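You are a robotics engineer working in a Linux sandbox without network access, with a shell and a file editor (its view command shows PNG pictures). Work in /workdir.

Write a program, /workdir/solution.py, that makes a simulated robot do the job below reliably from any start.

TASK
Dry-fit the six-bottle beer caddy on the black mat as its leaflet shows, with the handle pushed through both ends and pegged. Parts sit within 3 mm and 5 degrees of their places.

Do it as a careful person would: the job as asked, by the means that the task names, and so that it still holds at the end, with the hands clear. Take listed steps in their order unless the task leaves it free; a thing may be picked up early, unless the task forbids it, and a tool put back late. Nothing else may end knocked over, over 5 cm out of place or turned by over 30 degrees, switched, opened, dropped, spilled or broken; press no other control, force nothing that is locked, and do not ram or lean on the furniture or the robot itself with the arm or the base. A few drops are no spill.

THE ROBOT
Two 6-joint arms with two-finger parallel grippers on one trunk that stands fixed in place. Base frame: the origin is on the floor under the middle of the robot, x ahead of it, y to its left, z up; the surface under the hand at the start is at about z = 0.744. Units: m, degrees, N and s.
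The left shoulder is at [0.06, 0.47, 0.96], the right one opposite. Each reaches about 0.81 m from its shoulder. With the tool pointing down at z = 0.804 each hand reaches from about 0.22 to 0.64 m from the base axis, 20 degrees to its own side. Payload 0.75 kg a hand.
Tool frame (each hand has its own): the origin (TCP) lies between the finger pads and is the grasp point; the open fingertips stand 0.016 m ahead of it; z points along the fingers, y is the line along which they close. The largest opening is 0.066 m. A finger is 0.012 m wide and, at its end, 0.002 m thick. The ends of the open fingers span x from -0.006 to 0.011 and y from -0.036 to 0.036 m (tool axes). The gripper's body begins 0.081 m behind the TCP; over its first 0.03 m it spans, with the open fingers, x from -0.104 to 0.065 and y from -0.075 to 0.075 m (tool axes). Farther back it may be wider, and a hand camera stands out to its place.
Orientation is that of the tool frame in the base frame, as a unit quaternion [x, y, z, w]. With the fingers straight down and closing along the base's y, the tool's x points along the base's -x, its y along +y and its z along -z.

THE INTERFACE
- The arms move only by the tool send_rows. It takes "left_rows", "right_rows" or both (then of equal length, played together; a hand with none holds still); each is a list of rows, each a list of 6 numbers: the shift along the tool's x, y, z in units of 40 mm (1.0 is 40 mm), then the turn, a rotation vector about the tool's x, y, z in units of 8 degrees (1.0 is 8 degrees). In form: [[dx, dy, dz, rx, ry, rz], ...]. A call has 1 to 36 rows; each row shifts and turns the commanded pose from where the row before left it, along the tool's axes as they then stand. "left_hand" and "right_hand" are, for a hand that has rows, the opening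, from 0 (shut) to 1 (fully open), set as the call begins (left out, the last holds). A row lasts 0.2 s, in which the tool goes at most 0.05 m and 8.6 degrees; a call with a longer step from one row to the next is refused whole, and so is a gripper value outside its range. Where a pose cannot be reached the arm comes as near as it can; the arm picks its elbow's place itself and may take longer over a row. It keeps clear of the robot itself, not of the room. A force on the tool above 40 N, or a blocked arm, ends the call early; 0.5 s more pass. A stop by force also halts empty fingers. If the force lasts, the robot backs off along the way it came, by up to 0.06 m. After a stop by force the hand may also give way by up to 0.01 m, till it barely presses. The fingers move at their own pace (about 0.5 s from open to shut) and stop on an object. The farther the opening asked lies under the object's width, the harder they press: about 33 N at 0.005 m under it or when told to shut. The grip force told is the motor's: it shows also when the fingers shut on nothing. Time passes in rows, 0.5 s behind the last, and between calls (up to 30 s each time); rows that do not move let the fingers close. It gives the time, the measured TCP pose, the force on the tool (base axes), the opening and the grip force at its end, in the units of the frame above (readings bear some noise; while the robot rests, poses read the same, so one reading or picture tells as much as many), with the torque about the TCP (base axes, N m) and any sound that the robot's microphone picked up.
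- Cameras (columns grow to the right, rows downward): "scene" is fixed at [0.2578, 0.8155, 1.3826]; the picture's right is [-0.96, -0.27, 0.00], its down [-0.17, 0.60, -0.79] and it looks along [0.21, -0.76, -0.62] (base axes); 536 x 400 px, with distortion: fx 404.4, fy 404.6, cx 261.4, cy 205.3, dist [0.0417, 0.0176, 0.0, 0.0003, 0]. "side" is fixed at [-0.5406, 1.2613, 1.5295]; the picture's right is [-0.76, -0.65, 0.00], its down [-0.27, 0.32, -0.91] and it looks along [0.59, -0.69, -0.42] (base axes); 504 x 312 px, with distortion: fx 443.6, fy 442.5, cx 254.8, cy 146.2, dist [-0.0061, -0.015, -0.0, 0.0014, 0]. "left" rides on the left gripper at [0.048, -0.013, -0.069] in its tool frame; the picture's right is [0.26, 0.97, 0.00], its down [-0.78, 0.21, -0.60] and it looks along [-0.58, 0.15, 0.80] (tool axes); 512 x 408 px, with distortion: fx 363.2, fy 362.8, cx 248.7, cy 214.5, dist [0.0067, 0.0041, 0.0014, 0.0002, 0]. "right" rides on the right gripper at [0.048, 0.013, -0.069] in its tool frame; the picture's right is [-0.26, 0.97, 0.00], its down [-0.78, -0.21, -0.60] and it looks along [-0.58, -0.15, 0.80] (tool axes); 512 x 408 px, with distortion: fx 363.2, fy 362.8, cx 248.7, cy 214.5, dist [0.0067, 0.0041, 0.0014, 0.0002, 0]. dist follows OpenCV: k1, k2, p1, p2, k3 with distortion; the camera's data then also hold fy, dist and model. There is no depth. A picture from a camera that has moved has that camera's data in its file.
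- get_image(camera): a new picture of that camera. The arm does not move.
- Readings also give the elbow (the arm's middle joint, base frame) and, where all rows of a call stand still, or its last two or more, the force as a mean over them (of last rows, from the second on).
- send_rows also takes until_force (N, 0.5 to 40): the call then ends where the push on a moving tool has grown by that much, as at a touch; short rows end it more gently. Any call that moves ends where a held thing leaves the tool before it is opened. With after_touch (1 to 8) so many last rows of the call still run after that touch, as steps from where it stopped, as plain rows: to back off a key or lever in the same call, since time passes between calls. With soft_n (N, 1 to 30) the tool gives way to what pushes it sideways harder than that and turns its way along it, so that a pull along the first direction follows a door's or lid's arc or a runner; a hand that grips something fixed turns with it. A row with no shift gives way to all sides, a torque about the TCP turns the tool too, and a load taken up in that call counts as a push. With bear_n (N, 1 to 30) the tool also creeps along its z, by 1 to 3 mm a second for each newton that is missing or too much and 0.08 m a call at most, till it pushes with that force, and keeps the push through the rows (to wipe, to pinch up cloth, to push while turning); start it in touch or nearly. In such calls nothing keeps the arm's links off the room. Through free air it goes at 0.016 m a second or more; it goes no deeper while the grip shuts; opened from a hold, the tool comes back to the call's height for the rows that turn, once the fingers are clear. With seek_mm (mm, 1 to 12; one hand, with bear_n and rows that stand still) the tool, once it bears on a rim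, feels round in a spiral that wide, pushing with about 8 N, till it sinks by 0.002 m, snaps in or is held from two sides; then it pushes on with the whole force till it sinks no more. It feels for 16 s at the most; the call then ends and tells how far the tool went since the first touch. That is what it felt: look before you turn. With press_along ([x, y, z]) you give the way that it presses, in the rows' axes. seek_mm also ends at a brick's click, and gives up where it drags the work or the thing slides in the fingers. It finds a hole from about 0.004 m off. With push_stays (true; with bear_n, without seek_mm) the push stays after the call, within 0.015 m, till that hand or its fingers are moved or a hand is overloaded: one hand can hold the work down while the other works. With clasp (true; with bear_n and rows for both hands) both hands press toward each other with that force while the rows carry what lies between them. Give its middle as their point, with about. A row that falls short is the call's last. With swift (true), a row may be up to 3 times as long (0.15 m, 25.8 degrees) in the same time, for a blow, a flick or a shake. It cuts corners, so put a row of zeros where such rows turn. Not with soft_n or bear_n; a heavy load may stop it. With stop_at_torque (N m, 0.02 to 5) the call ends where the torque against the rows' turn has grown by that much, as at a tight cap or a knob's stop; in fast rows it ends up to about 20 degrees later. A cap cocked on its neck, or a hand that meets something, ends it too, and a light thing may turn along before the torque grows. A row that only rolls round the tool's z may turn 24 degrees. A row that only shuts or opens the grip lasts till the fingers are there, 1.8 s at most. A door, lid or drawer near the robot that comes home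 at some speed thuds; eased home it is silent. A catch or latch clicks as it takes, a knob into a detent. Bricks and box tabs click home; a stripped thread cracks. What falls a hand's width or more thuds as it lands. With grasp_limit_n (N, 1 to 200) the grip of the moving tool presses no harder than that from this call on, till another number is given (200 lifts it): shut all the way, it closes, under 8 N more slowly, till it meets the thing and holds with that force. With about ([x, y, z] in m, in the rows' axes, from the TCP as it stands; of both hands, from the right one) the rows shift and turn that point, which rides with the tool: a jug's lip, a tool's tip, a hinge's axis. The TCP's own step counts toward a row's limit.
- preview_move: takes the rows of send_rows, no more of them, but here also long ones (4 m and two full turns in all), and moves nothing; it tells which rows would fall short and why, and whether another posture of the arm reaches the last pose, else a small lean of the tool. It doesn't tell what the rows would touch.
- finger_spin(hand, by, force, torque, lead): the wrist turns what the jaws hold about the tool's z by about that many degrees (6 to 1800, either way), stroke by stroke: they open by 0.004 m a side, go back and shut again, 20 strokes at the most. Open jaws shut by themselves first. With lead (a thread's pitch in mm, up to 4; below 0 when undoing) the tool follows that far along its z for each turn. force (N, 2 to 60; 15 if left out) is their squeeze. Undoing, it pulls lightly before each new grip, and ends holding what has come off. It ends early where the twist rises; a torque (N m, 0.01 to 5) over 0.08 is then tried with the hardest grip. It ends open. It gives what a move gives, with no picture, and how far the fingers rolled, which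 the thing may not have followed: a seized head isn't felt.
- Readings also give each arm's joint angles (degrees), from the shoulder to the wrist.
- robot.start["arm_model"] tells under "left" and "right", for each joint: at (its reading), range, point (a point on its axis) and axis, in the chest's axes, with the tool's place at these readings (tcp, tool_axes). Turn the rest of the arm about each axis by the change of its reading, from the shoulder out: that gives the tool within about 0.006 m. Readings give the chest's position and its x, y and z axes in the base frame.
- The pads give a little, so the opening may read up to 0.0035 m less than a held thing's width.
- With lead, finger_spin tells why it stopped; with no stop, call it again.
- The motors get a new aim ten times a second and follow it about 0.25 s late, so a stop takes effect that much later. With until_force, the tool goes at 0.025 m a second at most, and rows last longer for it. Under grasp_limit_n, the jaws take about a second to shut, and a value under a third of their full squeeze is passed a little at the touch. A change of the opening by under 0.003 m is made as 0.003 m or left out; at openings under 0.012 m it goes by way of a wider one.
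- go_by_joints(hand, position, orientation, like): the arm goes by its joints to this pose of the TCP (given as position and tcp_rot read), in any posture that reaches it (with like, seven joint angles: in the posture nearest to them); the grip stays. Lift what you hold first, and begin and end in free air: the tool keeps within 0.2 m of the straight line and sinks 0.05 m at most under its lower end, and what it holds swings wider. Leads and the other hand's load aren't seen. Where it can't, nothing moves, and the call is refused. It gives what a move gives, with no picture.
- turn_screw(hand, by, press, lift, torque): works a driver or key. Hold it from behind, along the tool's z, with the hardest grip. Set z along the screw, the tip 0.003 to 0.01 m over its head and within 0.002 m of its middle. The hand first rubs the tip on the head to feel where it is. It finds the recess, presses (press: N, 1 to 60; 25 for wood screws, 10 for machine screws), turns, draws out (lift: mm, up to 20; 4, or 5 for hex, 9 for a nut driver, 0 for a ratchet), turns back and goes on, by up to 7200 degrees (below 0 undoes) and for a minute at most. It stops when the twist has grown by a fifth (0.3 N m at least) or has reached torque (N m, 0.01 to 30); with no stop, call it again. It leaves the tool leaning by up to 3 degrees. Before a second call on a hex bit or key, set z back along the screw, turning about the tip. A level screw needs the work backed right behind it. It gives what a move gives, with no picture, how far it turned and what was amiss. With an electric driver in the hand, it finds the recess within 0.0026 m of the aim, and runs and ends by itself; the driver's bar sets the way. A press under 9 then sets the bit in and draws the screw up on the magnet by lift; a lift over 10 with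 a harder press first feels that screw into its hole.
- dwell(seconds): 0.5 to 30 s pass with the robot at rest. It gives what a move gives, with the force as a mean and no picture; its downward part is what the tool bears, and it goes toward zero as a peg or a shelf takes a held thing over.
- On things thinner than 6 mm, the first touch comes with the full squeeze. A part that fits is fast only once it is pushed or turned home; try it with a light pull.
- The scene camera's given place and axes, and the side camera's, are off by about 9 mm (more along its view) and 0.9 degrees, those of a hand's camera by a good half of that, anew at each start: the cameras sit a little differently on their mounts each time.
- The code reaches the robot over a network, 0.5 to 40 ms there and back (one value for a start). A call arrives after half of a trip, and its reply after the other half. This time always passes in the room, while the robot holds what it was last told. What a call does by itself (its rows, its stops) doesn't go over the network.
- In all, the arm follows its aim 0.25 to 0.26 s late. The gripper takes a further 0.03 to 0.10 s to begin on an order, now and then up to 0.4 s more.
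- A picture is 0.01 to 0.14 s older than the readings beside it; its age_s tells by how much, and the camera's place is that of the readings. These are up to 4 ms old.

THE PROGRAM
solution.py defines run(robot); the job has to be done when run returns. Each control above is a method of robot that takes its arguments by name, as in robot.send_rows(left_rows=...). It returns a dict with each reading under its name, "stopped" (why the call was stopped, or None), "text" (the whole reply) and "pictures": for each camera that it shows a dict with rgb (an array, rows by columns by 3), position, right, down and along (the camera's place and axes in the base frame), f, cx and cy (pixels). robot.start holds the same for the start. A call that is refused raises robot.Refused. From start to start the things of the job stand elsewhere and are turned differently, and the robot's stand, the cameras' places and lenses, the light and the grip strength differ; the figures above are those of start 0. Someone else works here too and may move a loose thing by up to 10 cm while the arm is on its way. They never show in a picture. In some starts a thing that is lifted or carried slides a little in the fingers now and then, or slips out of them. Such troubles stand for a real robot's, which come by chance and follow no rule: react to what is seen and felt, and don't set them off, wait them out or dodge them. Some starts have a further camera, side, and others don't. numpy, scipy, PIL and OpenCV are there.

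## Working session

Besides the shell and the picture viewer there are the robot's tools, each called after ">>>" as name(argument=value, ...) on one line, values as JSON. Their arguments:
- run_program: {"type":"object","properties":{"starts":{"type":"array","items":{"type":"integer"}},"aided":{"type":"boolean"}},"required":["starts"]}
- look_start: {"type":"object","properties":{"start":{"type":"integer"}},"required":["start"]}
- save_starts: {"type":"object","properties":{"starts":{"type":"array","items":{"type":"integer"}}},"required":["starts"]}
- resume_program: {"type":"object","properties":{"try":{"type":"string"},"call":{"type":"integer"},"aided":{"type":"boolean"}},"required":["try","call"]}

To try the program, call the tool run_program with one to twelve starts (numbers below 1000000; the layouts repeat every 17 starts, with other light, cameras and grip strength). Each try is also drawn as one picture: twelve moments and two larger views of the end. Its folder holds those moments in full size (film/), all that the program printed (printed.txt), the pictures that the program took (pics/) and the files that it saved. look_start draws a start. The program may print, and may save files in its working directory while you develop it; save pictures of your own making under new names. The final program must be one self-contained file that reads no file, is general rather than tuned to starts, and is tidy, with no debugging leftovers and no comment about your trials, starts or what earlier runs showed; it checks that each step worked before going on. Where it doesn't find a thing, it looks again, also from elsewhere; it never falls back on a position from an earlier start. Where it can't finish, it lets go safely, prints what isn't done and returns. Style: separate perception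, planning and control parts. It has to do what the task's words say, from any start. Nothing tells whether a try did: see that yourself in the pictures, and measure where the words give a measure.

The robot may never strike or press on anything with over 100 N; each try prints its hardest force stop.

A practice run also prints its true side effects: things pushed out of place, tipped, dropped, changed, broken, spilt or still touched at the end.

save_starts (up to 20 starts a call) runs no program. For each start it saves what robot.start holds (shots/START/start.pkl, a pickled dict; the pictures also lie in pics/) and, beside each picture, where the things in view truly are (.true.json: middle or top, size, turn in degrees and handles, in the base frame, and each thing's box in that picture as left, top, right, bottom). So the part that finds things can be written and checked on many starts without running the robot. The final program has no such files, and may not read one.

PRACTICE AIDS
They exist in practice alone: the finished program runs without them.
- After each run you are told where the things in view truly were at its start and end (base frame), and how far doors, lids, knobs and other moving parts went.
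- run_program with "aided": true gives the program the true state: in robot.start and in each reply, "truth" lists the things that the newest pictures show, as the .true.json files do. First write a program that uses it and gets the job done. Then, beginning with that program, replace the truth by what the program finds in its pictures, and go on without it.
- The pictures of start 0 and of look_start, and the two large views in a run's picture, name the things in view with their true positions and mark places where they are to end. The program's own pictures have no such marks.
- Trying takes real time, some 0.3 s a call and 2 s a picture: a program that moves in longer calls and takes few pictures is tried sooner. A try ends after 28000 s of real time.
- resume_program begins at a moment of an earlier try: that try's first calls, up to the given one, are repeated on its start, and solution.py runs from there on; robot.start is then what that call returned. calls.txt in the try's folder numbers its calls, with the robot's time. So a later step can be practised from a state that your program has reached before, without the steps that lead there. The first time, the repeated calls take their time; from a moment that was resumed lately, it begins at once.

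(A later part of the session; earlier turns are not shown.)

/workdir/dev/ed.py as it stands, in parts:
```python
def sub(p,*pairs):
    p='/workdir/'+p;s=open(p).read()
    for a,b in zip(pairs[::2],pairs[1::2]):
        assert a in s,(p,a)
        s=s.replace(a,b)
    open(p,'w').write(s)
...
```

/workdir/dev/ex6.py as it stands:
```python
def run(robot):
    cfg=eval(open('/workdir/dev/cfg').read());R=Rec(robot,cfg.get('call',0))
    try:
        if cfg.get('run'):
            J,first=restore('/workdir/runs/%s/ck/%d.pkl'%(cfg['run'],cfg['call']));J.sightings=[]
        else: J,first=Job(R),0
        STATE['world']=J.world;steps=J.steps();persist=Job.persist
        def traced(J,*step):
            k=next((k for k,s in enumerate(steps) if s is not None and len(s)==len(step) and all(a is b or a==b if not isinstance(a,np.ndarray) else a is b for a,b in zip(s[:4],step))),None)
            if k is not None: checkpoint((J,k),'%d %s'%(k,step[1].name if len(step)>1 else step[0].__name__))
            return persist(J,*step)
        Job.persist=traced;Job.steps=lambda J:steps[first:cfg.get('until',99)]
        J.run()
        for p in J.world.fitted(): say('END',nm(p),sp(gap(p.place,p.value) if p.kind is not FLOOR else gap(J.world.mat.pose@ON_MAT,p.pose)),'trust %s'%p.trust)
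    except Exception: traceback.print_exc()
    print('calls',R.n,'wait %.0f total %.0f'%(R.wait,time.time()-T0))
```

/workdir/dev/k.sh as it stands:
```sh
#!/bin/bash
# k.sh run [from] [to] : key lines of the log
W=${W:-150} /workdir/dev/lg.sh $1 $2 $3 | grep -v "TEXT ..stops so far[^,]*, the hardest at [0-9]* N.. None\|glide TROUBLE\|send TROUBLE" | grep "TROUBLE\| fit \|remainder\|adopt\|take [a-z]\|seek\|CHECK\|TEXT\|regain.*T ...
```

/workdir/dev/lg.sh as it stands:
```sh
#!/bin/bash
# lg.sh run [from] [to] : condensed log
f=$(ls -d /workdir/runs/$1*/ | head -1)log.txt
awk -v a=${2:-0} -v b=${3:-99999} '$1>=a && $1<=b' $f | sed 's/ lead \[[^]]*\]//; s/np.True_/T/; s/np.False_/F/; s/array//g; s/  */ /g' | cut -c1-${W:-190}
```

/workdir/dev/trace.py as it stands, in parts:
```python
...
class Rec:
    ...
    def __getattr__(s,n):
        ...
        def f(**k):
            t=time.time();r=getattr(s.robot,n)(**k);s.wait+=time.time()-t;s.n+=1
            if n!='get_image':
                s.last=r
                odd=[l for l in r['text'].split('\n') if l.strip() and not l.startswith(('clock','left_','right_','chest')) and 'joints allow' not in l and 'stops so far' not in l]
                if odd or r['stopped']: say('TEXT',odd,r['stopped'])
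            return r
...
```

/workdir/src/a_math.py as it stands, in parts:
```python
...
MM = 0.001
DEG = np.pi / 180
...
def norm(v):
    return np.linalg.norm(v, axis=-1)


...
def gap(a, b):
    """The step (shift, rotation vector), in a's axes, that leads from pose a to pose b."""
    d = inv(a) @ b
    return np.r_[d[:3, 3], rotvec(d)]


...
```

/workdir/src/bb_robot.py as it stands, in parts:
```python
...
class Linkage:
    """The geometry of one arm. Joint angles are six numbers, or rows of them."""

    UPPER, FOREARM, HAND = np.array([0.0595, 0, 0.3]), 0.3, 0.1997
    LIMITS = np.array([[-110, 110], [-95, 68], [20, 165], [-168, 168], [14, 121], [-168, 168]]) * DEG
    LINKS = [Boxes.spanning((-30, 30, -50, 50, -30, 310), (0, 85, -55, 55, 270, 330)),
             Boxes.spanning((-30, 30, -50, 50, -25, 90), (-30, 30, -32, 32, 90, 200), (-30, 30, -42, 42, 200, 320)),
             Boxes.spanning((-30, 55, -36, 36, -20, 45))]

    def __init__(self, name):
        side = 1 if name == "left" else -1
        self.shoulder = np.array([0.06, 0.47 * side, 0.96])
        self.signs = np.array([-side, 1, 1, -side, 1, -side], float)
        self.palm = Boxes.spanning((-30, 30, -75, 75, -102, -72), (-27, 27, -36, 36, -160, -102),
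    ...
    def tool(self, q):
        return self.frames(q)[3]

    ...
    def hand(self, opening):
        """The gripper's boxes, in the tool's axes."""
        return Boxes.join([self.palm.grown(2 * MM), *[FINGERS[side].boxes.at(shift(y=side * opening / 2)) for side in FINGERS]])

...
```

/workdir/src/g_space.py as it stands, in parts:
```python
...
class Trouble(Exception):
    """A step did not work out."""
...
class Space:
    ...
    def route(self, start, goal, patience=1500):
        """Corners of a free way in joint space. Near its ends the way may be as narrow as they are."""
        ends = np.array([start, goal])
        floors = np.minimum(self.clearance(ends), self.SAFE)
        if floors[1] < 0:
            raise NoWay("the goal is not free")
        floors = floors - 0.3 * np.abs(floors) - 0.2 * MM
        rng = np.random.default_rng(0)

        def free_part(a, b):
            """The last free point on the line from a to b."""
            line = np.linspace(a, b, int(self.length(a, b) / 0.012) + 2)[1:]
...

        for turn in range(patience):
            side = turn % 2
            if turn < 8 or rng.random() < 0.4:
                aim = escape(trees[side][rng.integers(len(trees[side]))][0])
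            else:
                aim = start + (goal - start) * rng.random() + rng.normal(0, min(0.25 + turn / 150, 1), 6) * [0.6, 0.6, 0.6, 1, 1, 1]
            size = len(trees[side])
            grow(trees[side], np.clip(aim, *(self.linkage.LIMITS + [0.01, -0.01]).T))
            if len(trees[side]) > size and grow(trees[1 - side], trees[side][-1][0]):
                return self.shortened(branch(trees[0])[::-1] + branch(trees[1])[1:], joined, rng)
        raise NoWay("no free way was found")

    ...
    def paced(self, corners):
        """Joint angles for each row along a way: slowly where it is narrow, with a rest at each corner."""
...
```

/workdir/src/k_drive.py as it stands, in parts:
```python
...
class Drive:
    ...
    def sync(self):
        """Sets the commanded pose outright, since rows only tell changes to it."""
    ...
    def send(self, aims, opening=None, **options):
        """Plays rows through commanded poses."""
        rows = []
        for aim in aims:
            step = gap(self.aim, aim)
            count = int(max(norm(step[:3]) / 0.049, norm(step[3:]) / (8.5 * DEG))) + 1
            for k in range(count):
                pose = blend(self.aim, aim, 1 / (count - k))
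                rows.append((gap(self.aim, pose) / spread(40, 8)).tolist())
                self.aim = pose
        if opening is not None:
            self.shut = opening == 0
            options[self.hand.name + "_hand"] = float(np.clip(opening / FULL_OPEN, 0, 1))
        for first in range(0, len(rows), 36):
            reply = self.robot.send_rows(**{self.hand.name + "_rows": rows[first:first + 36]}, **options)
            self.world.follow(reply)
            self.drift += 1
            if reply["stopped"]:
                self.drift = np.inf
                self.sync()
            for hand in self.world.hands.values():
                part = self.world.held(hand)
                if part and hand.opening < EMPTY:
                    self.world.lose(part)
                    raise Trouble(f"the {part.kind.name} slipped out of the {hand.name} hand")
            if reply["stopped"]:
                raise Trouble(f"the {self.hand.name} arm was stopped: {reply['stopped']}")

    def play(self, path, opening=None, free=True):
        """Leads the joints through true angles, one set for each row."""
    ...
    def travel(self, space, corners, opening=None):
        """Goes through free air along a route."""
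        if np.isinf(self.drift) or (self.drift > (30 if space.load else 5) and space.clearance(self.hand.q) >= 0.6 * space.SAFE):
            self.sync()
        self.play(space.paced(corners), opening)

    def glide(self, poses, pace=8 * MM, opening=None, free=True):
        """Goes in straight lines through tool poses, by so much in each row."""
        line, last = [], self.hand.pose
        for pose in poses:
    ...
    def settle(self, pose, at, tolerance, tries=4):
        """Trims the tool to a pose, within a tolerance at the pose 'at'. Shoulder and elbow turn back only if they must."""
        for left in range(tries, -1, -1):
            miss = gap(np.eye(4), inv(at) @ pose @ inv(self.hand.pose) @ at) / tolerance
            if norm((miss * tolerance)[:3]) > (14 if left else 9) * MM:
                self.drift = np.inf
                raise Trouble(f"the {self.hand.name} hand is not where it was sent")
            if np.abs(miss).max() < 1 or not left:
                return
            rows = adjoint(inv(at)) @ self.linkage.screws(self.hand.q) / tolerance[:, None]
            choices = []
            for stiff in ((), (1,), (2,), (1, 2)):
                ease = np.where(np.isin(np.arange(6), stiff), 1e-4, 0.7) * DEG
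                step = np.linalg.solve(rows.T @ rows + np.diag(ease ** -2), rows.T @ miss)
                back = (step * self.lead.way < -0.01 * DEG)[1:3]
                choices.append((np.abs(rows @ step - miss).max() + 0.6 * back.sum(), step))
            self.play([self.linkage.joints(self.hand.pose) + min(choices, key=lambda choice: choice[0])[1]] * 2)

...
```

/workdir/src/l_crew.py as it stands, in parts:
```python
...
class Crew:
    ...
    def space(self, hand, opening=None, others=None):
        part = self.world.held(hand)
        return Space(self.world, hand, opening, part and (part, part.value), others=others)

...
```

```bash
cd /workdir && python3 - <<'E'
exec(open('dev/ed.py').read())
sub('src/bb_robot.py',
"[-95, 68], [20, 165], [-168, 168], [14, 121], [-168, 168]]) * DEG\n",
"""[-95, 68], [22, 165], [-168, 168], [14, 121], [-168, 168]]) * DEG
    ROOMY = LIMITS + np.array([[5, -5], [5, -4], [10, -5], [5, -5], [4, -5], [5, -5]]) * DEG  # the range for detours
""")
sub('src/g_space.py',
"""        ends = np.array([start, goal])
""","""        start = np.clip(start, *(self.linkage.LIMITS + [1e-4, -1e-4]).T)
        ends = np.array([start, goal])
""",
"np.clip(aim, *(self.linkage.LIMITS + [0.01, -0.01]).T))","np.clip(aim, *self.linkage.ROOMY.T))")
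sub('src/k_drive.py',
"""            if reply["stopped"]:
                self.drift = np.inf
                self.sync()
""","""            stopped = reply["stopped"] or ("out of reach" in reply["text"] and "a row was out of reach")
            if stopped:
                self.drift = np.inf
                self.sync()
""",
"""            if reply["stopped"]:
                raise Trouble(f"the {self.hand.name} arm was stopped: {reply['stopped']}")
""","""            if stopped:
                raise Trouble(f"the {self.hand.name} arm was stopped: {stopped}")
""",
"""        self.play(space.paced(corners), opening)
""","""        self.play(space.paced(corners), opening)
        self.expect(gap(self.hand.pose, self.linkage.tool(corners[-1])), 30 * MM)

    def expect(self, miss, limit):
        """A hand that is farther than the limit from where it was sent is no longer commanded as it is thought to be."""
        if norm(miss[:3]) > limit:
            self.drift = np.inf
            raise Trouble(f"the {self.hand.name} hand is not where it was sent")
""",
"""            if norm((miss * tolerance)[:3]) > (14 if left else 9) * MM:
                self.drift = np.inf
                raise Trouble(f"the {self.hand.name} hand is not where it was sent")
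""","""            self.expect(miss * tolerance, (14 if left else 9) * MM)
""")
sub('dev/trace.py'," and 'joints allow' not in l","")
E
W=230 dev/lg.sh 035_start112 | awk '/CHECKPOINT 13/,/CHECKPOINT 14/' | grep -v "look ->\|best ->" | cut -c1-170 | head -120;  W=170 dev/k.sh 035_start112 | awk '/CHECKPOINT 15/,/CHECKPOINT 16/'
```

```text
 586 729 CHECKPOINT 13 top rail 586
 586 729 plan -> [('right', 4.8)]
 586 729 take top_rail0 right c[-126. 0. 0.] tilt 52 head 94 q[ 26. 42. 104. 83. 48. -137.] cost 4.8
 587 730 travel -> 2 corners q[ 17. 32. 111. 74. 54. -133.] right err [ 0.3 1.8 -0.8] 0.2 F [-8. -3. 4.] w 65.6
 589 731 glide -> right err [ 1.4 -0.2 0.8] 0.2 F [-7. -5. 6.] w 39.6
 590 733 regain -> ('top_rail0', True)
 591 734 glide -> right err [ 2.2 -0.5 1.8] 0.4 F [-4. -4. 6.] w 39.6
 591 734 settle [ 1. 2.3 1.6 -0.3 -0. 0.3]
 592 734 settle -> [-0.4 0. 0.2 0.1 -0.2 0.2]
 593 735 take -> [-0. 0. -0.1 -0. 0.1 -0. ]
 594 735 glide -> right err [-1.8 0.1 -1.5] 0.3 F [ 8. 5. -11.] w 31.1
 594 735 plan -> [('right', 8.3)]
 594 735 fit top_rail0 fitting 0.0 right c[-127. 0. 0.] tilt 52 head 85 q[ 17. 60. 43. 54. 65. -88.] cost 8.3
 595 738 travel -> 5 corners q[ 16. 57. 42. 56. 68. -87.] right err [0.2 0.9 0.2] 0.4 F [-22. -7. 0.] w 31.1
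 595 738 line_up 
 598 742 travel -> 4 corners q[ 48. 49. 39. -8. 35. -123.] left err [-0.2 -2.5 0.6] 0.4 F [-11. 12. -3.] w 66.0
 600 744 glide -> right err [-0.4 1.3 -0.9] 0.1 F [3. 0. 4.] w 31.1
 602 746 settle [ 1.8 1.2 -0.3 0.1 -0.3 -0.1]
 606 748 settle -> [-0.3 -1.1 1.4 0.3 0.1 0.3]
 607 748 settle [-0.3 -1.2 1.6 0.3 0.1 0.3]
 609 750 settle -> [-0.2 0.4 2.2 0.4 0.1 -0. ]
 610 750 settle [-0.4 0. 2.2 0.4 0.1 0. ]
 610 750 settle -> [-0.4 0. 2.2 0.4 0.1 0. ]
 610 750 line_up -> doubt 0.91
 610 750 stroke 
 611 752 glide -> right err [1.7 1.4 6.3] 0.5 F [-19. -5. 4.] w 31.1
 612 753 remainder -> 6.3 of 5.0 astray 1.7 off [-0.8 1.4 6.1 0.3 0.1 0.1]
 612 753 stroke -> False
 613 754 glide -> right err [1.2 0.3 1.2] 0.3 F [ 4. 2. -8.] w 31.1
 613 754 line_up 
 614 756 travel -> 3 corners q[ 66. 38. 67. -49. 68. 2.] left err [-1.9 -2.1 -1.5] 0.3 F [ 11. -19. -2.] w 66.0
 617 759 regain -> ('top_rail0', True)
 618 762 travel -> 2 corners q[ 73. 49. 59. -90. 43. -138.] left err [-2.3 0.5 -0.9] 0.5 F [-2. 7. 3.] w 66.0
 621 765 glide -> right err [-0.3 0.4 0.2] 0.2 F [28. 9. -7.] w 31.1
 623 767 regain -> ('top_rail0', False)
 623 767 settle [ 0.3 1.1 -0.9 -0.3 0.2 0.2]
 624 768 settle -> [ 0.1 0.9 -1.5 -0.4 0.2 0.2]
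 624 768 line_up -> doubt 1.43
 624 768 stroke 
 625 769 glide -> right err [ 2.7 -0.3 8.4] 0.8 F [-14. -5. 5.] w 31.1
 626 770 remainder -> 10.7 of 5.0 astray 3.0 off [-0.5 2.9 9.5 0.6 0.6 -0. ]
 626 770 stroke -> False
 627 771 glide -> right err [ 2.4 -1.1 3. ] 0.5 F [-0. 0. -7.] w 31.1
 627 771 line_up 
 628 774 travel -> 3 corners q[ 51. 48. 32. -37. 62. -102.] left err [ 1.2 2.3 -0.1] 0.1 F [-16. 21. -6.] w 66.0
 630 776 glide -> right err [ 1.9 -2.7 0.2] 0.3 F [28. 8. -5.] w 31.1
 631 777 settle [-2.5 -2. -0.1 -0.3 0.1 -0.1]
 634 778 settle -> [ 0.4 1. -0.1 0.4 -0.2 -0. ]
 635 779 settle [ 0.2 0.8 -0. 0.4 -0.2 0. ]
 635 779 settle -> [ 0.2 0.8 -0. 0.4 -0.2 0. ]
 635 779 line_up -> doubt 0.64
 635 779 stroke 
 636 781 glide -> right err [0.8 2.5 8.1] 0.8 F [-12. -3. 5.] w 31.1
 637 782 remainder -> 9.7 of 5.0 astray 2.1 off [-2.6 0.1 8.9 0.9 0.3 0.1]
 637 782 stroke -> False
 638 783 glide -> right err [0.8 2.4 3.5] 0.7 F [-1. 1. -6.] w 31.1
 638 783 line_up 
 640 785 glide -> right err [0.5 2.1 1.8] 0.4 F [26. 9. -6.] w 31.1
 641 786 settle [ 1.9 -0.4 -1.5 -0.4 0.1 -0.3]
 645 787 settle -> [-1. -2.5 -4. -0.5 0.3 0.2]
 646 788 settle [-0.9 -2.2 -3.8 -0.5 0.3 0.2]
 649 790 settle -> [ 0.1 0.7 -0.6 0. 0.5 0.1]
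 650 790 settle [ 0. 0.6 -0.5 -0. 0.5 0.1]
 650 790 settle -> [ 0. 0.6 -0.5 -0. 0.5 0.1]
 650 790 line_up -> doubt 0.70
 650 790 stroke 
 651 792 glide -> right err [1.9 2.6 8.2] 0.8 F [4. 0. 4.] w 31.1
 652 793 remainder -> 11.1 of 5.0 astray 3.4 off [-3.4 1.7 9.7 0.4 0.6 0.1]
 652 793 stroke -> False
 653 794 glide -> right err [1.5 1.4 3.7] 0.3 F [15. 6. -7.] w 31.1
 653 794 back_out 
 654 794 glide -> right err [-0.2 2. 1.9] 0.4 F [ 4. 1. -8.] w 31.1
 654 794 fit TROUBLE the top rail does not go in
 654 794 recover 
 655 795 plan -> [('right', 7.8)]
 655 795 fit top_rail0 fitting 0.0 right c[127. 0. -0.] tilt 53 head 86 q[ 16. 61. 42. 55. 66. -89.] cost 7.8
 656 796 travel -> 2 corners q[ 16. 57. 42. 57. 68. -87.] right err [0.3 3.6 5.5] 0.7 F [-22. -7. 1.] w 31.1
 656 796 line_up 
 658 798 glide -> right err [1.3 0.4 3.5] 0.4 F [2. 0. 3.] w 31.1
 659 799 settle [ 0.4 -1. -3.4 -0.2 -0.1 -0.3]
 660 800 settle -> [-0. -0.6 -1. 0.4 -0. 0. ]
 661 801 settle [ 0.2 -0.6 -1.4 0.5 -0.1 0. ]
 661 801 settle -> [ 0.2 -0.6 -1.4 0.5 -0.1 0. ]
 661 801 line_up -> doubt 0.56
 661 801 stroke 
 662 803 glide -> right err [-0.6 0.3 0.2] 0.2 F [4. 2. 2.] w 31.1
 663 804 remainder -> 0.3 of 5.0 astray 1.1 off [-0.1 -0.9 0. 0.2 0.1 0.1]
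 663 804 stroke -> True
 663 804 line_up 
 665 810 travel -> 4 corners q[ 25. 45. 35. 11. 74. 112.] left err [1.8 0.9 0.4] 0.5 F [-7. 2. 0.] w 66.0
 667 812 glide -> right err [-0.7 -1. -0.5] 0.1 F [-16. -5. 1.] w 31.1
 667 812 settle [-1.1 0.3 0.9 0.1 0.1 0.1]
 668 813 settle -> [-0.1 -0.2 -1.6 -0.2 -0. 0.1]
 669 814 settle [-0.1 -0.3 -1.6 -0.2 -0. 0.1]
 669 814 settle -> [-0.1 -0.3 -1.6 -0.2 -0. 0.1]
 669 814 line_up -> doubt 0.56
 669 814 stroke 
 670 816 glide -> right err [ 0. -0.6 2.3] 0.2 F [17. 6. -6.] w 31.1
 671 818 remainder -> 1.9 of 5.5 astray 1.2 off [ 1.2 0. 0.9 -0.8 -0.5 -0.2]
 671 818 stroke -> True
 671 818 stroke 
 672 819 glide -> right err [-0.2 -0.8 2.2] 0.3 F [ 1. -0. 4.] w 31.1
 673 820 remainder -> 3.5 of 3.5 astray 1.1 off [ 0.9 -0.5 2.9 -0.3 0.3 -0.1]
 675 823 remainder -> 6.2 of 3.5 astray 0.8 off [-0.3 -0.6 3.9 -0.2 1.2 0.1]
 677 826 remainder -> 6.5 of 3.5 astray 0.4 off [-0.3 -0.1 3.9 -0.4 1.3 -0.1]
 677 826 stroke -> False
 678 827 glide -> right err [-0.7 -0.1 -4.1] 0.5 F [16. 5. -8.] w 31.1
 678 827 line_up 
 680 830 glide -> right err [-0.6 -0.1 0.2] 0.2 F [-12. -4. 3.] w 31.1
 681 831 settle [-0.3 1.5 1.4 -0.1 0.4 -0.1]
 682 832 settle -> [-0.2 0. -0. 0. 0. 0.2]
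 683 832 settle [-0.2 0.1 -0.4 0. 0. 0.1]
 683 832 settle -> [-0.2 0.1 -0.4 0. 0. 0.1]
 683 832 line_up -> doubt 0.87
 683 832 stroke 
 684 835 glide -> right err [-0.4 -0.3 -1.5] 0.2 F [-1. 1. -7.] w 31.1
 685 836 remainder -> -1.4 of 5.5 astray 1.0 off [ 0.6 -0.4 -1.6 -0.3 0.1 -0.2]
 685 836 stroke -> True
 685 836 stroke 
 686 837 glide -> right err [-1. 1.3 2.9] 0.2 F [-17. -6. 4.] w 31.1
725 CHECKPOINT 15 handle 725
725 take handle0 right c[-35. 0. -0.] tilt 23 head 91 q[ 56. 34. 101. 28. 28. -56.] cost 0.4
733 fit handle0 f0.0 right c[-34. -0. -0.] tilt 23 head 84 q[ 27. 38. 48. 19. 82. -60.] cost 3.1
753 rem 1.2 a 1.2 off [ 1.2 -0.9 -0.5 0.1 -0.1 -0.6]
755 rem 4.9 a 0.7 off [ 4.9 -1. 0.2 -0.3 -0.2 -0.1]
758 rem 0.6 a 3.0 off [ 0.6 0.4 -0.9 0.2 -0.3 -0.8]
762 rem 4.6 a 0.8 off [ 4.6 0.2 -1. -0.2 0.2 -0. ]
767 rem 4.5 a 6.5 off [ 4.4 1.5 -1.1 -0.4 -1.1 -1.4]
770 regain -> ('end_panel0', True)
770 fit -> (([113.7, 1.2, -0.9, -0.6, 1.3, -1.8]), 'floor', ([-1. , 0.3, 0.4, 0.3, 0.1, -3.5]))
770 take handle0 right c[-78. 0. -0.] tilt 91 head 16 q[ 52. 38. 88. -130. 50. 53.] cost 3.1
774 approach TROUBLE the handle is not where it was
774 take TROUBLE the handle is not where it was
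776 take handle0 right c[-78. 0. 0.] tilt 89 head 16 q[ 51. 37. 89. -129. 48. 53.] cost 3.1
783 fit handle0 f0.0 right c[-78. 1. -0.] tilt 91 head 18 q[ 58. 56. 53. -112. 44. 29.] cost 3.1
809 rem -1.4 a 0.4 off [-1.4 0. 0.3 -0. -0. 0.1]
811 rem 4.5 a 1.1 off [ 4.5 -0.3 0.8 0.3 -0.1 -0. ]
814 rem 2.3 a 1.8 off [ 2.3 0.6 -0.7 0.3 0.4 0.2]
818 regain -> ('end_panel1', True)
824 rem 3.0 a 2.2 off [ 3. 0.5 -1.1 -0.3 -0.6 -0. ]
828 regain -> ('end_panel1', True)
830 rem 1.0 a 1.0 off [ 1. 0.7 -0.5 0. -0.1 -0. ]
833 fit -> (([ 2.9, 0.2, 1.1, 0.3, 0.4, -0.1]), 'floor', ([ 0.2, 0.1, 0.4, 0.3, 0.1, -3.6]))
833 adopt -> ('handle0', T, ([ 2.9, 0.2, 1.1, 0.3, 0.4, -0.1]))
833 CHECKPOINT 16 peg 833  File "<stdin>", line 28
    ""","""        self.play(space.paced(corners), opening)
        ^^^^^^^^^^^^^^^^^^^^^^^^^^^^^^^^^^^^^^^^^^^^^^^^^^^
SyntaxError: invalid syntax. Perhaps you forgot a comma?
```

```bash
cd /workdir && cat > /tmp/e.py <<'E'
exec(open('dev/ed.py').read())
sub('src/bb_robot.py',
"[-95, 68], [20, 165], [-168, 168], [14, 121], [-168, 168]]) * DEG\n",
"""[-95, 68], [22, 165], [-168, 168], [14, 121], [-168, 168]]) * DEG
    ROOMY = LIMITS + np.array([[5, -5], [5, -4], [10, -5], [5, -5], [4, -5], [5, -5]]) * DEG  # the range for detours
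""")
sub('src/g_space.py',
"""        ends = np.array([start, goal])
""","""        start = np.clip(start, *(self.linkage.LIMITS + [1e-4, -1e-4]).T)
        ends = np.array([start, goal])
""",
"np.clip(aim, *(self.linkage.LIMITS + [0.01, -0.01]).T))","np.clip(aim, *self.linkage.ROOMY.T))")
sub('src/k_drive.py',
"""            if reply["stopped"]:
                self.drift = np.inf
                self.sync()
""","""            stopped = reply["stopped"] or ("out of reach" in reply["text"] and "a row was out of reach")
            if stopped:
                self.drift = np.inf
                self.sync()
""",
"""            if reply["stopped"]:
                raise Trouble(f"the {self.hand.name} arm was stopped: {reply['stopped']}")
""","""            if stopped:
                raise Trouble(f"the {self.hand.name} arm was stopped: {stopped}")
""",
"""        self.play(space.paced(corners), opening)
""",'''        self.play(space.paced(corners), opening)
        self.expect(gap(self.hand.pose, self.linkage.tool(corners[-1])), 30 * MM)

    def expect(self, miss, limit):
        """A hand that is farther than the limit from where it was sent is no longer commanded as it is thought to be."""
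        if norm(miss[:3]) > limit:
            self.drift = np.inf
            raise Trouble(f"the {self.hand.name} hand is not where it was sent")
''',
"""            if norm((miss * tolerance)[:3]) > (14 if left else 9) * MM:
                self.drift = np.inf
                raise Trouble(f"the {self.hand.name} hand is not where it was sent")
""","""            self.expect(miss * tolerance, (14 if left else 9) * MM)
""")
sub('dev/trace.py'," and 'joints allow' not in l","")
E
python3 /tmp/e.py && echo "dict()" > dev/cfg && python3 build.py dev/trace.py dev/ex6.py && cp solution.py sol_dev_037.py; cat dev/t_att.py; python3 dev/t_att.py runs/033* runs/035* 2>&1 | head -30
```

```text
3513 lines
import sys,re,collections
# attempts (line_ups) and calls per step
for run in sys.argv[1:]:
    out=[];n=0;last=None;f=0
    for l in open('/workdir/runs/%s/log.txt'%run):
        w=l.split()
        if len(w)>2 and w[2]=='CHECKPOINT':
            if last: out.append('%s:%d(%d)'%(last[0],f,int(w[0])-last[1]))
            last=(w[4][:5],int(w[0]));f=0
        if 'stroke -> False' in l: f+=1
    out.append('%s:%d(%d)'%(last[0],f,int(w[0])-last[1]))
    print(run,' '.join(out))
Traceback (most recent call last):
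  File "/workdir/dev/t_att.py", line 5, in <module>
    for l in open('/workdir/runs/%s/log.txt'%run):
             ~~~~^^^^^^^^^^^^^^^^^^^^^^^^^^^^^^^^
FileNotFoundError: [Errno 2] No such file or directory: '/workdir/runs/runs/033_start103/log.txt'
```

>>> run_program(starts=[120,123,128,130,132,133])

```text
start 120: the program ran to its end; ended at 1468 s after 794 calls; force stops 0; side effects: none; picture: runs/037_start120/film.png
truly, at the start (base frame, m): caddy floor middle [0.552, -0.002, 0.751], turned -90.0 degrees; end panel middle [0.505, -0.332, 0.874], turned 0.0 degrees; pale slat middle [0.419, 0.395, 0.763], turned 0.0 degrees; red slat middle [0.419, 0.226, 0.763], turned 0.0 degrees; pale slat middle [0.419, 0.311, 0.763], turned 0.0 degrees; top rail middle [0.354, -0.009, 0.757], turned -90.0 degrees; short divider middle [0.505, -0.207, 0.781], turned 0.0 degrees; handle peg middle [0.552, 0.271, 0.77], turned 124.0 degrees; end panel middle [0.505, -0.396, 0.874], turned 0.0 degrees; pale slat middle [0.419, 0.353, 0.763], turned 0.0 degrees; red slat middle [0.419, 0.185, 0.763], turned 0.0 degrees; pale slat middle [0.647, 0.291, 0.753], turned -90.0 degrees; top rail middle [0.412, -0.002, 0.757], turned -90.0 degrees; short divider middle [0.505, -0.267, 0.781], turned 0.0 degrees; handle peg middle [0.576, 0.362, 0.77], turned -61.0 degrees; long divider middle [0.335, -0.293, 0.786], turned -90.0 degrees
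truly, at the end (base frame, m): caddy floor middle [0.553, -0.002, 0.751], turned -94.0 degrees; end panel middle [0.545, -0.115, 0.872], turned -4.0 degrees; pale slat middle [0.477, 0.004, 0.837], turned -94.0 degrees; red slat middle [0.477, 0.004, 0.811], turned 86.0 degrees; pale slat middle [0.477, 0.003, 0.785], turned 86.0 degrees; top rail middle [0.469, 0.003, 0.856], turned -94.0 degrees; short divider middle [0.55, -0.038, 0.795], turned -4.0 degrees; handle peg middle [0.562, 0.124, 0.984], turned 48.0 degrees; end panel middle [0.56, 0.11, 0.872], turned 176.0 degrees; pale slat middle [0.629, -0.007, 0.837], turned -94.0 degrees; red slat middle [0.629, -0.007, 0.811], turned 86.0 degrees; pale slat middle [0.629, -0.007, 0.785], turned -94.0 degrees; top rail middle [0.637, -0.008, 0.856], turned -94.0 degrees; short divider middle [0.555, 0.034, 0.795], turned 177.0 degrees; handle peg middle [0.545, -0.13, 0.985], turned 30.0 degrees; long divider middle [0.553, -0.001, 0.792], turned -94.0 degrees
The caddy is assembled.
calls 794 wait 591 total 1113

start 123: the program ran to its end; ended at 1286 s after 690 calls; force stops 0; side effects: none; picture: runs/037_start123/film.png
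truly, at the start (base frame, m): caddy floor middle [0.552, -0.002, 0.751], turned -90.0 degrees; end panel middle [0.505, -0.332, 0.874], turned 0.0 degrees; pale slat middle [0.419, 0.395, 0.763], turned 0.0 degrees; red slat middle [0.419, 0.226, 0.763], turned 0.0 degrees; pale slat middle [0.419, 0.311, 0.763], turned 0.0 degrees; top rail middle [0.35, -0.002, 0.757], turned -90.0 degrees; short divider middle [0.505, -0.207, 0.781], turned 0.0 degrees; handle peg middle [0.567, 0.271, 0.772], turned -176.0 degrees; end panel middle [0.505, -0.396, 0.874], turned 0.0 degrees; pale slat middle [0.419, 0.353, 0.763], turned 0.0 degrees; red slat middle [0.419, 0.185, 0.763], turned 0.0 degrees; pale slat middle [0.419, 0.269, 0.763], turned 0.0 degrees; top rail middle [0.412, -0.002, 0.757], turned -90.0 degrees; short divider middle [0.505, -0.267, 0.781], turned 0.0 degrees; handle peg middle [0.59, 0.177, 0.77], turned 119.0 degrees; long divider middle [0.335, -0.293, 0.786], turned -90.0 degrees
truly, at the end (base frame, m): caddy floor middle [0.552, -0.002, 0.751], turned -94.0 degrees; end panel middle [0.545, -0.114, 0.872], turned -4.0 degrees; pale slat middle [0.476, 0.003, 0.837], turned 86.0 degrees; red slat middle [0.476, 0.003, 0.811], turned 86.0 degrees; pale slat middle [0.476, 0.003, 0.785], turned 86.0 degrees; top rail middle [0.468, 0.003, 0.856], turned -94.0 degrees; short divider middle [0.55, -0.038, 0.795], turned -4.0 degrees; handle peg middle [0.561, 0.126, 0.985], turned -146.0 degrees; end panel middle [0.559, 0.11, 0.872], turned 176.0 degrees; pale slat middle [0.628, -0.007, 0.837], turned 86.0 degrees; red slat middle [0.628, -0.007, 0.811], turned 86.0 degrees; pale slat middle [0.628, -0.008, 0.785], turned 86.0 degrees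; top rail middle [0.637, -0.008, 0.856], turned -94.0 degrees; short divider middle [0.555, 0.034, 0.795], turned -3.0 degrees; handle peg middle [0.544, -0.128, 0.984], turned 169.0 degrees; long divider middle [0.552, -0.002, 0.792], turned -94.0 degrees
The caddy is assembled.
calls 690 wait 546 total 954

start 128: the program ran to its end; ended at 1932 s after 862 calls; force stops 0; side effects: none; picture: runs/037_start128/film.png
truly, at the start (base frame, m): caddy floor middle [0.552, -0.002, 0.751], turned -90.0 degrees; end panel middle [0.505, -0.332, 0.874], turned 0.0 degrees; pale slat middle [0.419, 0.395, 0.763], turned 0.0 degrees; red slat middle [0.419, 0.226, 0.763], turned 0.0 degrees; pale slat middle [0.419, 0.311, 0.763], turned 0.0 degrees; top rail middle [0.35, -0.002, 0.757], turned -90.0 degrees; short divider middle [0.505, -0.207, 0.781], turned 0.0 degrees; handle peg middle [0.584, 0.298, 0.772], turned 129.0 degrees; end panel middle [0.505, -0.396, 0.874], turned 0.0 degrees; pale slat middle [0.419, 0.353, 0.763], turned 0.0 degrees; red slat middle [0.481, 0.159, 0.754], turned 180.0 degrees; pale slat middle [0.419, 0.269, 0.763], turned 0.0 degrees; top rail middle [0.412, -0.002, 0.757], turned -90.0 degrees; short divider middle [0.505, -0.267, 0.781], turned 0.0 degrees; handle peg middle [0.265, 0.201, 0.766], turned -52.0 degrees; long divider middle [0.335, -0.293, 0.786], turned -90.0 degrees
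truly, at the end (base frame, m): caddy floor middle [0.558, 0.003, 0.751], turned -90.0 degrees; end panel middle [0.554, -0.097, 0.845], turned -12.0 degrees; pale slat middle [0.419, 0.395, 0.763], turned 0.0 degrees; red slat middle [0.419, 0.226, 0.763], turned 0.0 degrees; pale slat middle [0.632, -0.001, 0.804], turned 89.0 degrees; top rail middle [0.349, -0.002, 0.757], turned -90.0 degrees; short divider middle [0.557, -0.032, 0.795], turned -1.0 degrees; handle peg middle [0.584, 0.298, 0.772], turned 129.0 degrees; end panel middle [0.559, 0.118, 0.872], turned 180.0 degrees; pale slat middle [0.37, 0.071, 0.768], turned -82.0 degrees; red slat middle [0.481, 0.159, 0.754], turned 180.0 degrees; pale slat middle [0.643, -0.003, 0.779], turned 94.0 degrees; top rail middle [0.412, -0.003, 0.757], turned -90.0 degrees; short divider middle [0.557, 0.04, 0.795], turned 0.0 degrees; handle peg middle [0.265, 0.201, 0.766], turned -52.0 degrees; long divider middle [0.557, 0.004, 0.792], turned 90.0 degrees
Trouble: the pale slat does not go in
Trouble: the pale slat does not go in
Trouble: the pale slat does not sit in its place
Trouble: the pale slat does not sit in its place
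Trouble: the pale slat has shifted too far in the fingers
Trouble: the pale slat does not go in
Trouble: the pale slat does not go in
Trouble: the right hand is not where it was sent
Trouble: the right hand is not where it was sent
Trouble: the pale slat is not where it was
Trouble: the pale slat is not where it was
Trouble: the pale slat is not where it was
Trouble: the pale slat is not where it was
Trouble: the pale slat is not where it was
Giving up: too many tries have failed
Not done: one red slat is not fitted; one red slat is not fitted; one pale slat is not fitted; one pale slat is not fitted; one pale slat is not fitted; one pale slat is not fitted; one top rail is not fitted; one top rail is not fitted; one handle is not fitted; one peg is not fitted; one peg is not fitted; one end panel sits 25.0 mm and 13.1 degrees off
calls 862 wait 753 total 1630

start 130: the program ran to its end; ended at 1473 s after 784 calls; force stops 0; side effects: none; picture: runs/037_start130/film.png
truly, at the start (base frame, m): caddy floor middle [0.552, -0.102, 0.751], turned -90.0 degrees; end panel middle [0.505, -0.432, 0.874], turned 0.0 degrees; pale slat middle [0.419, 0.295, 0.763], turned 0.0 degrees; red slat middle [0.419, 0.127, 0.763], turned 0.0 degrees; pale slat middle [0.419, 0.211, 0.763], turned 0.0 degrees; top rail middle [0.35, -0.102, 0.757], turned -90.0 degrees; short divider middle [0.505, -0.307, 0.781], turned 0.0 degrees; handle peg middle [0.6, 0.2, 0.77], turned -99.0 degrees; end panel middle [0.505, -0.496, 0.874], turned 0.0 degrees; pale slat middle [0.419, 0.253, 0.763], turned 0.0 degrees; red slat middle [0.419, 0.085, 0.763], turned 0.0 degrees; pale slat middle [0.419, 0.169, 0.763], turned 0.0 degrees; top rail middle [0.409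, -0.102, 0.757], turned -93.0 degrees; short divider middle [0.505, -0.367, 0.781], turned 0.0 degrees; handle peg middle [0.477, 0.065, 0.765], turned -130.0 degrees; long divider middle [0.335, -0.393, 0.786], turned -90.0 degrees
truly, at the end (base frame, m): caddy floor middle [0.552, -0.103, 0.751], turned -94.0 degrees; end panel middle [0.544, -0.214, 0.872], turned -4.0 degrees; pale slat middle [0.476, -0.097, 0.837], turned -94.0 degrees; red slat middle [0.628, -0.107, 0.811], turned -94.0 degrees; pale slat middle [0.476, -0.097, 0.785], turned -94.0 degrees; top rail middle [0.468, -0.097, 0.855], turned 86.0 degrees; short divider middle [0.549, -0.138, 0.795], turned -4.0 degrees; handle peg middle [0.544, -0.23, 0.984], turned -37.0 degrees; end panel middle [0.56, 0.009, 0.872], turned 176.0 degrees; pale slat middle [0.628, -0.107, 0.837], turned 86.0 degrees; red slat middle [0.476, -0.097, 0.811], turned -94.0 degrees; pale slat middle [0.628, -0.108, 0.785], turned 86.0 degrees; top rail middle [0.636, -0.109, 0.855], turned -94.0 degrees; short divider middle [0.555, -0.067, 0.795], turned -4.0 degrees; handle peg middle [0.561, 0.024, 0.984], turned 88.0 degrees; long divider middle [0.552, -0.102, 0.792], turned 86.0 degrees
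Trouble: the red slat slipped out of the left hand
Trouble: no way was found to bring the peg into its place
The caddy is assembled.
calls 784 wait 585 total 1067

start 132: the program ran to its end; ended at 1243 s after 694 calls; force stops 0; side effects: none; picture: runs/037_start132/film.png
truly, at the start (base frame, m): caddy floor middle [0.547, -0.004, 0.751], turned -94.0 degrees; end panel middle [0.505, -0.332, 0.874], turned 0.0 degrees; pale slat middle [0.539, 0.438, 0.748], turned -17.0 degrees; red slat middle [0.417, 0.228, 0.763], turned 0.0 degrees; pale slat middle [0.419, 0.311, 0.763], turned 0.0 degrees; top rail middle [0.35, -0.002, 0.757], turned -90.0 degrees; short divider middle [0.505, -0.207, 0.781], turned 0.0 degrees; handle peg middle [0.58, 0.33, 0.77], turned -52.0 degrees; end panel middle [0.505, -0.395, 0.874], turned 0.0 degrees; pale slat middle [0.419, 0.353, 0.763], turned 0.0 degrees; red slat middle [0.419, 0.185, 0.763], turned 0.0 degrees; pale slat middle [0.419, 0.269, 0.763], turned 0.0 degrees; top rail middle [0.402, 0.003, 0.757], turned -88.0 degrees; short divider middle [0.505, -0.267, 0.781], turned 0.0 degrees; handle peg middle [0.59, 0.213, 0.772], turned -90.0 degrees; long divider middle [0.335, -0.292, 0.786], turned -90.0 degrees
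truly, at the end (base frame, m): caddy floor middle [0.551, -0.003, 0.751], turned -94.0 degrees; end panel middle [0.544, -0.114, 0.872], turned -4.0 degrees; pale slat middle [0.475, 0.003, 0.837], turned 86.0 degrees; red slat middle [0.475, 0.003, 0.811], turned 86.0 degrees; pale slat middle [0.475, 0.003, 0.785], turned 86.0 degrees; top rail middle [0.467, 0.003, 0.855], turned -94.0 degrees; short divider middle [0.549, -0.038, 0.795], turned -5.0 degrees; handle peg middle [0.543, -0.13, 0.984], turned -35.0 degrees; end panel middle [0.558, 0.109, 0.872], turned 176.0 degrees; pale slat middle [0.627, -0.007, 0.837], turned 86.0 degrees; red slat middle [0.626, -0.007, 0.811], turned 86.0 degrees; pale slat middle [0.627, -0.008, 0.785], turned 86.0 degrees; top rail middle [0.635, -0.008, 0.855], turned -94.0 degrees; short divider middle [0.554, 0.033, 0.795], turned -3.0 degrees; handle peg middle [0.559, 0.123, 0.984], turned -87.0 degrees; long divider middle [0.551, -0.002, 0.792], turned 86.0 degrees
Trouble: the handle does not sit in its place
The caddy is assembled.
calls 694 wait 526 total 921

start 133: the program ran to its end; ended at 922 s after 523 calls; force stops 4, the hardest at 41 N; side effects: none; picture: runs/037_start133/film.png
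truly, at the start (base frame, m): caddy floor middle [0.552, 0.098, 0.751], turned -90.0 degrees; end panel middle [0.505, -0.232, 0.874], turned 0.0 degrees; pale slat middle [0.48, 0.547, 0.748], turned -155.0 degrees; red slat middle [0.419, 0.326, 0.763], turned 0.0 degrees; pale slat middle [0.419, 0.411, 0.763], turned 0.0 degrees; top rail middle [0.35, 0.098, 0.757], turned -90.0 degrees; short divider middle [0.505, -0.107, 0.781], turned 0.0 degrees; handle peg middle [0.408, 0.254, 0.766], turned -37.0 degrees; end panel middle [0.505, -0.296, 0.874], turned 0.0 degrees; pale slat middle [0.419, 0.452, 0.763], turned 0.0 degrees; red slat middle [0.419, 0.285, 0.763], turned 0.0 degrees; pale slat middle [0.419, 0.369, 0.763], turned 0.0 degrees; top rail middle [0.412, 0.098, 0.757], turned -90.0 degrees; short divider middle [0.505, -0.167, 0.781], turned 0.0 degrees; handle peg middle [0.331, 0.527, 0.766], turned 52.0 degrees; long divider middle [0.335, -0.193, 0.786], turned -90.0 degrees
truly, at the end (base frame, m): caddy floor middle [0.545, 0.084, 0.756], turned -78.0 degrees; end panel middle [0.568, -0.031, 0.873], turned 12.0 degrees; pale slat middle [0.48, 0.547, 0.748], turned -155.0 degrees; red slat middle [0.419, 0.326, 0.763], turned 0.0 degrees; pale slat middle [0.419, 0.411, 0.763], turned 0.0 degrees; top rail middle [0.319, 0.105, 0.757], turned -112.0 degrees; short divider middle [0.549, 0.059, 0.799], turned 6.0 degrees; handle peg middle [0.408, 0.254, 0.766], turned -37.0 degrees; end panel middle [0.404, -0.074, 0.771], turned 51.0 degrees; pale slat middle [0.419, 0.452, 0.763], turned 0.0 degrees; red slat middle [0.419, 0.285, 0.763], turned 0.0 degrees; pale slat middle [0.408, -0.059, 0.79], turned -45.0 degrees; top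 rail middle [0.413, 0.098, 0.758], turned -84.0 degrees; short divider middle [0.535, 0.13, 0.802], turned -175.0 degrees; handle peg middle [0.331, 0.527, 0.766], turned 52.0 degrees; long divider middle [0.542, 0.095, 0.798], turned -78.0 degrees
Trouble: the pale slat does not go in
Trouble: the pale slat does not go in
Trouble: the pale slat does not go in
Trouble: the pale slat is not where it was
Trouble: the fingers missed the pale slat
Trouble: the pale slat is not where it was
Trouble: the pale slat is not where it was
Trouble: the pale slat is not where it was
Trouble: the pale slat is not where it was
Trouble: the pale slat is not where it was
Trouble: the pale slat is not where it was
Trouble: the pale slat is not where it was
Trouble: the pale slat is not where it was
Trouble: the pale slat is not where it was
Giving up: too many tries have failed
Trouble: the right arm was stopped: stopped in row 9 (right hand): the force on the tool passed its limit at 41 N (the readings are from after the stop); the commanded pose is now the measured one
Trouble: the right arm was stopped: stopped in row 14 (right hand): the force on the tool passed its limit at 40 N (the readings are from after the stop); the commanded pose is now the measured one
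Trouble: the right arm was stopped: stopped in row 14 (right hand): the force on the tool passed its limit at 40 N (the readings are from after the stop); the commanded pose is now the measured one
Trouble: the right arm was stopped: stopped in row 1 (right hand): the force on the tool passed its limit at 40 N (the readings are from after the stop); the commanded pose is now the measured one
Trouble: no free way was found
Trouble: no free way was found
Trouble: no free way was found
Trouble: no free way was found
Trouble: no free way was found
Trouble: no free way was found
Trouble: no free way was found
Trouble: no free way was found
Trouble: no free way was found
Trouble: no free way was found
Not done: one red slat is not fitted; one red slat is not fitted; one pale slat is not fitted; one pale slat is not fitted; one pale slat is not fitted; one pale slat is not fitted; one top rail is not fitted; one top rail is not fitted; one handle is not fitted; one peg is not fitted; one peg is not fitted; one end panel sits 17.9 mm and 8.0 degrees off; one long divider sits 3.9 mm and 3.9 degrees off
calls 523 wait 373 total 713
```

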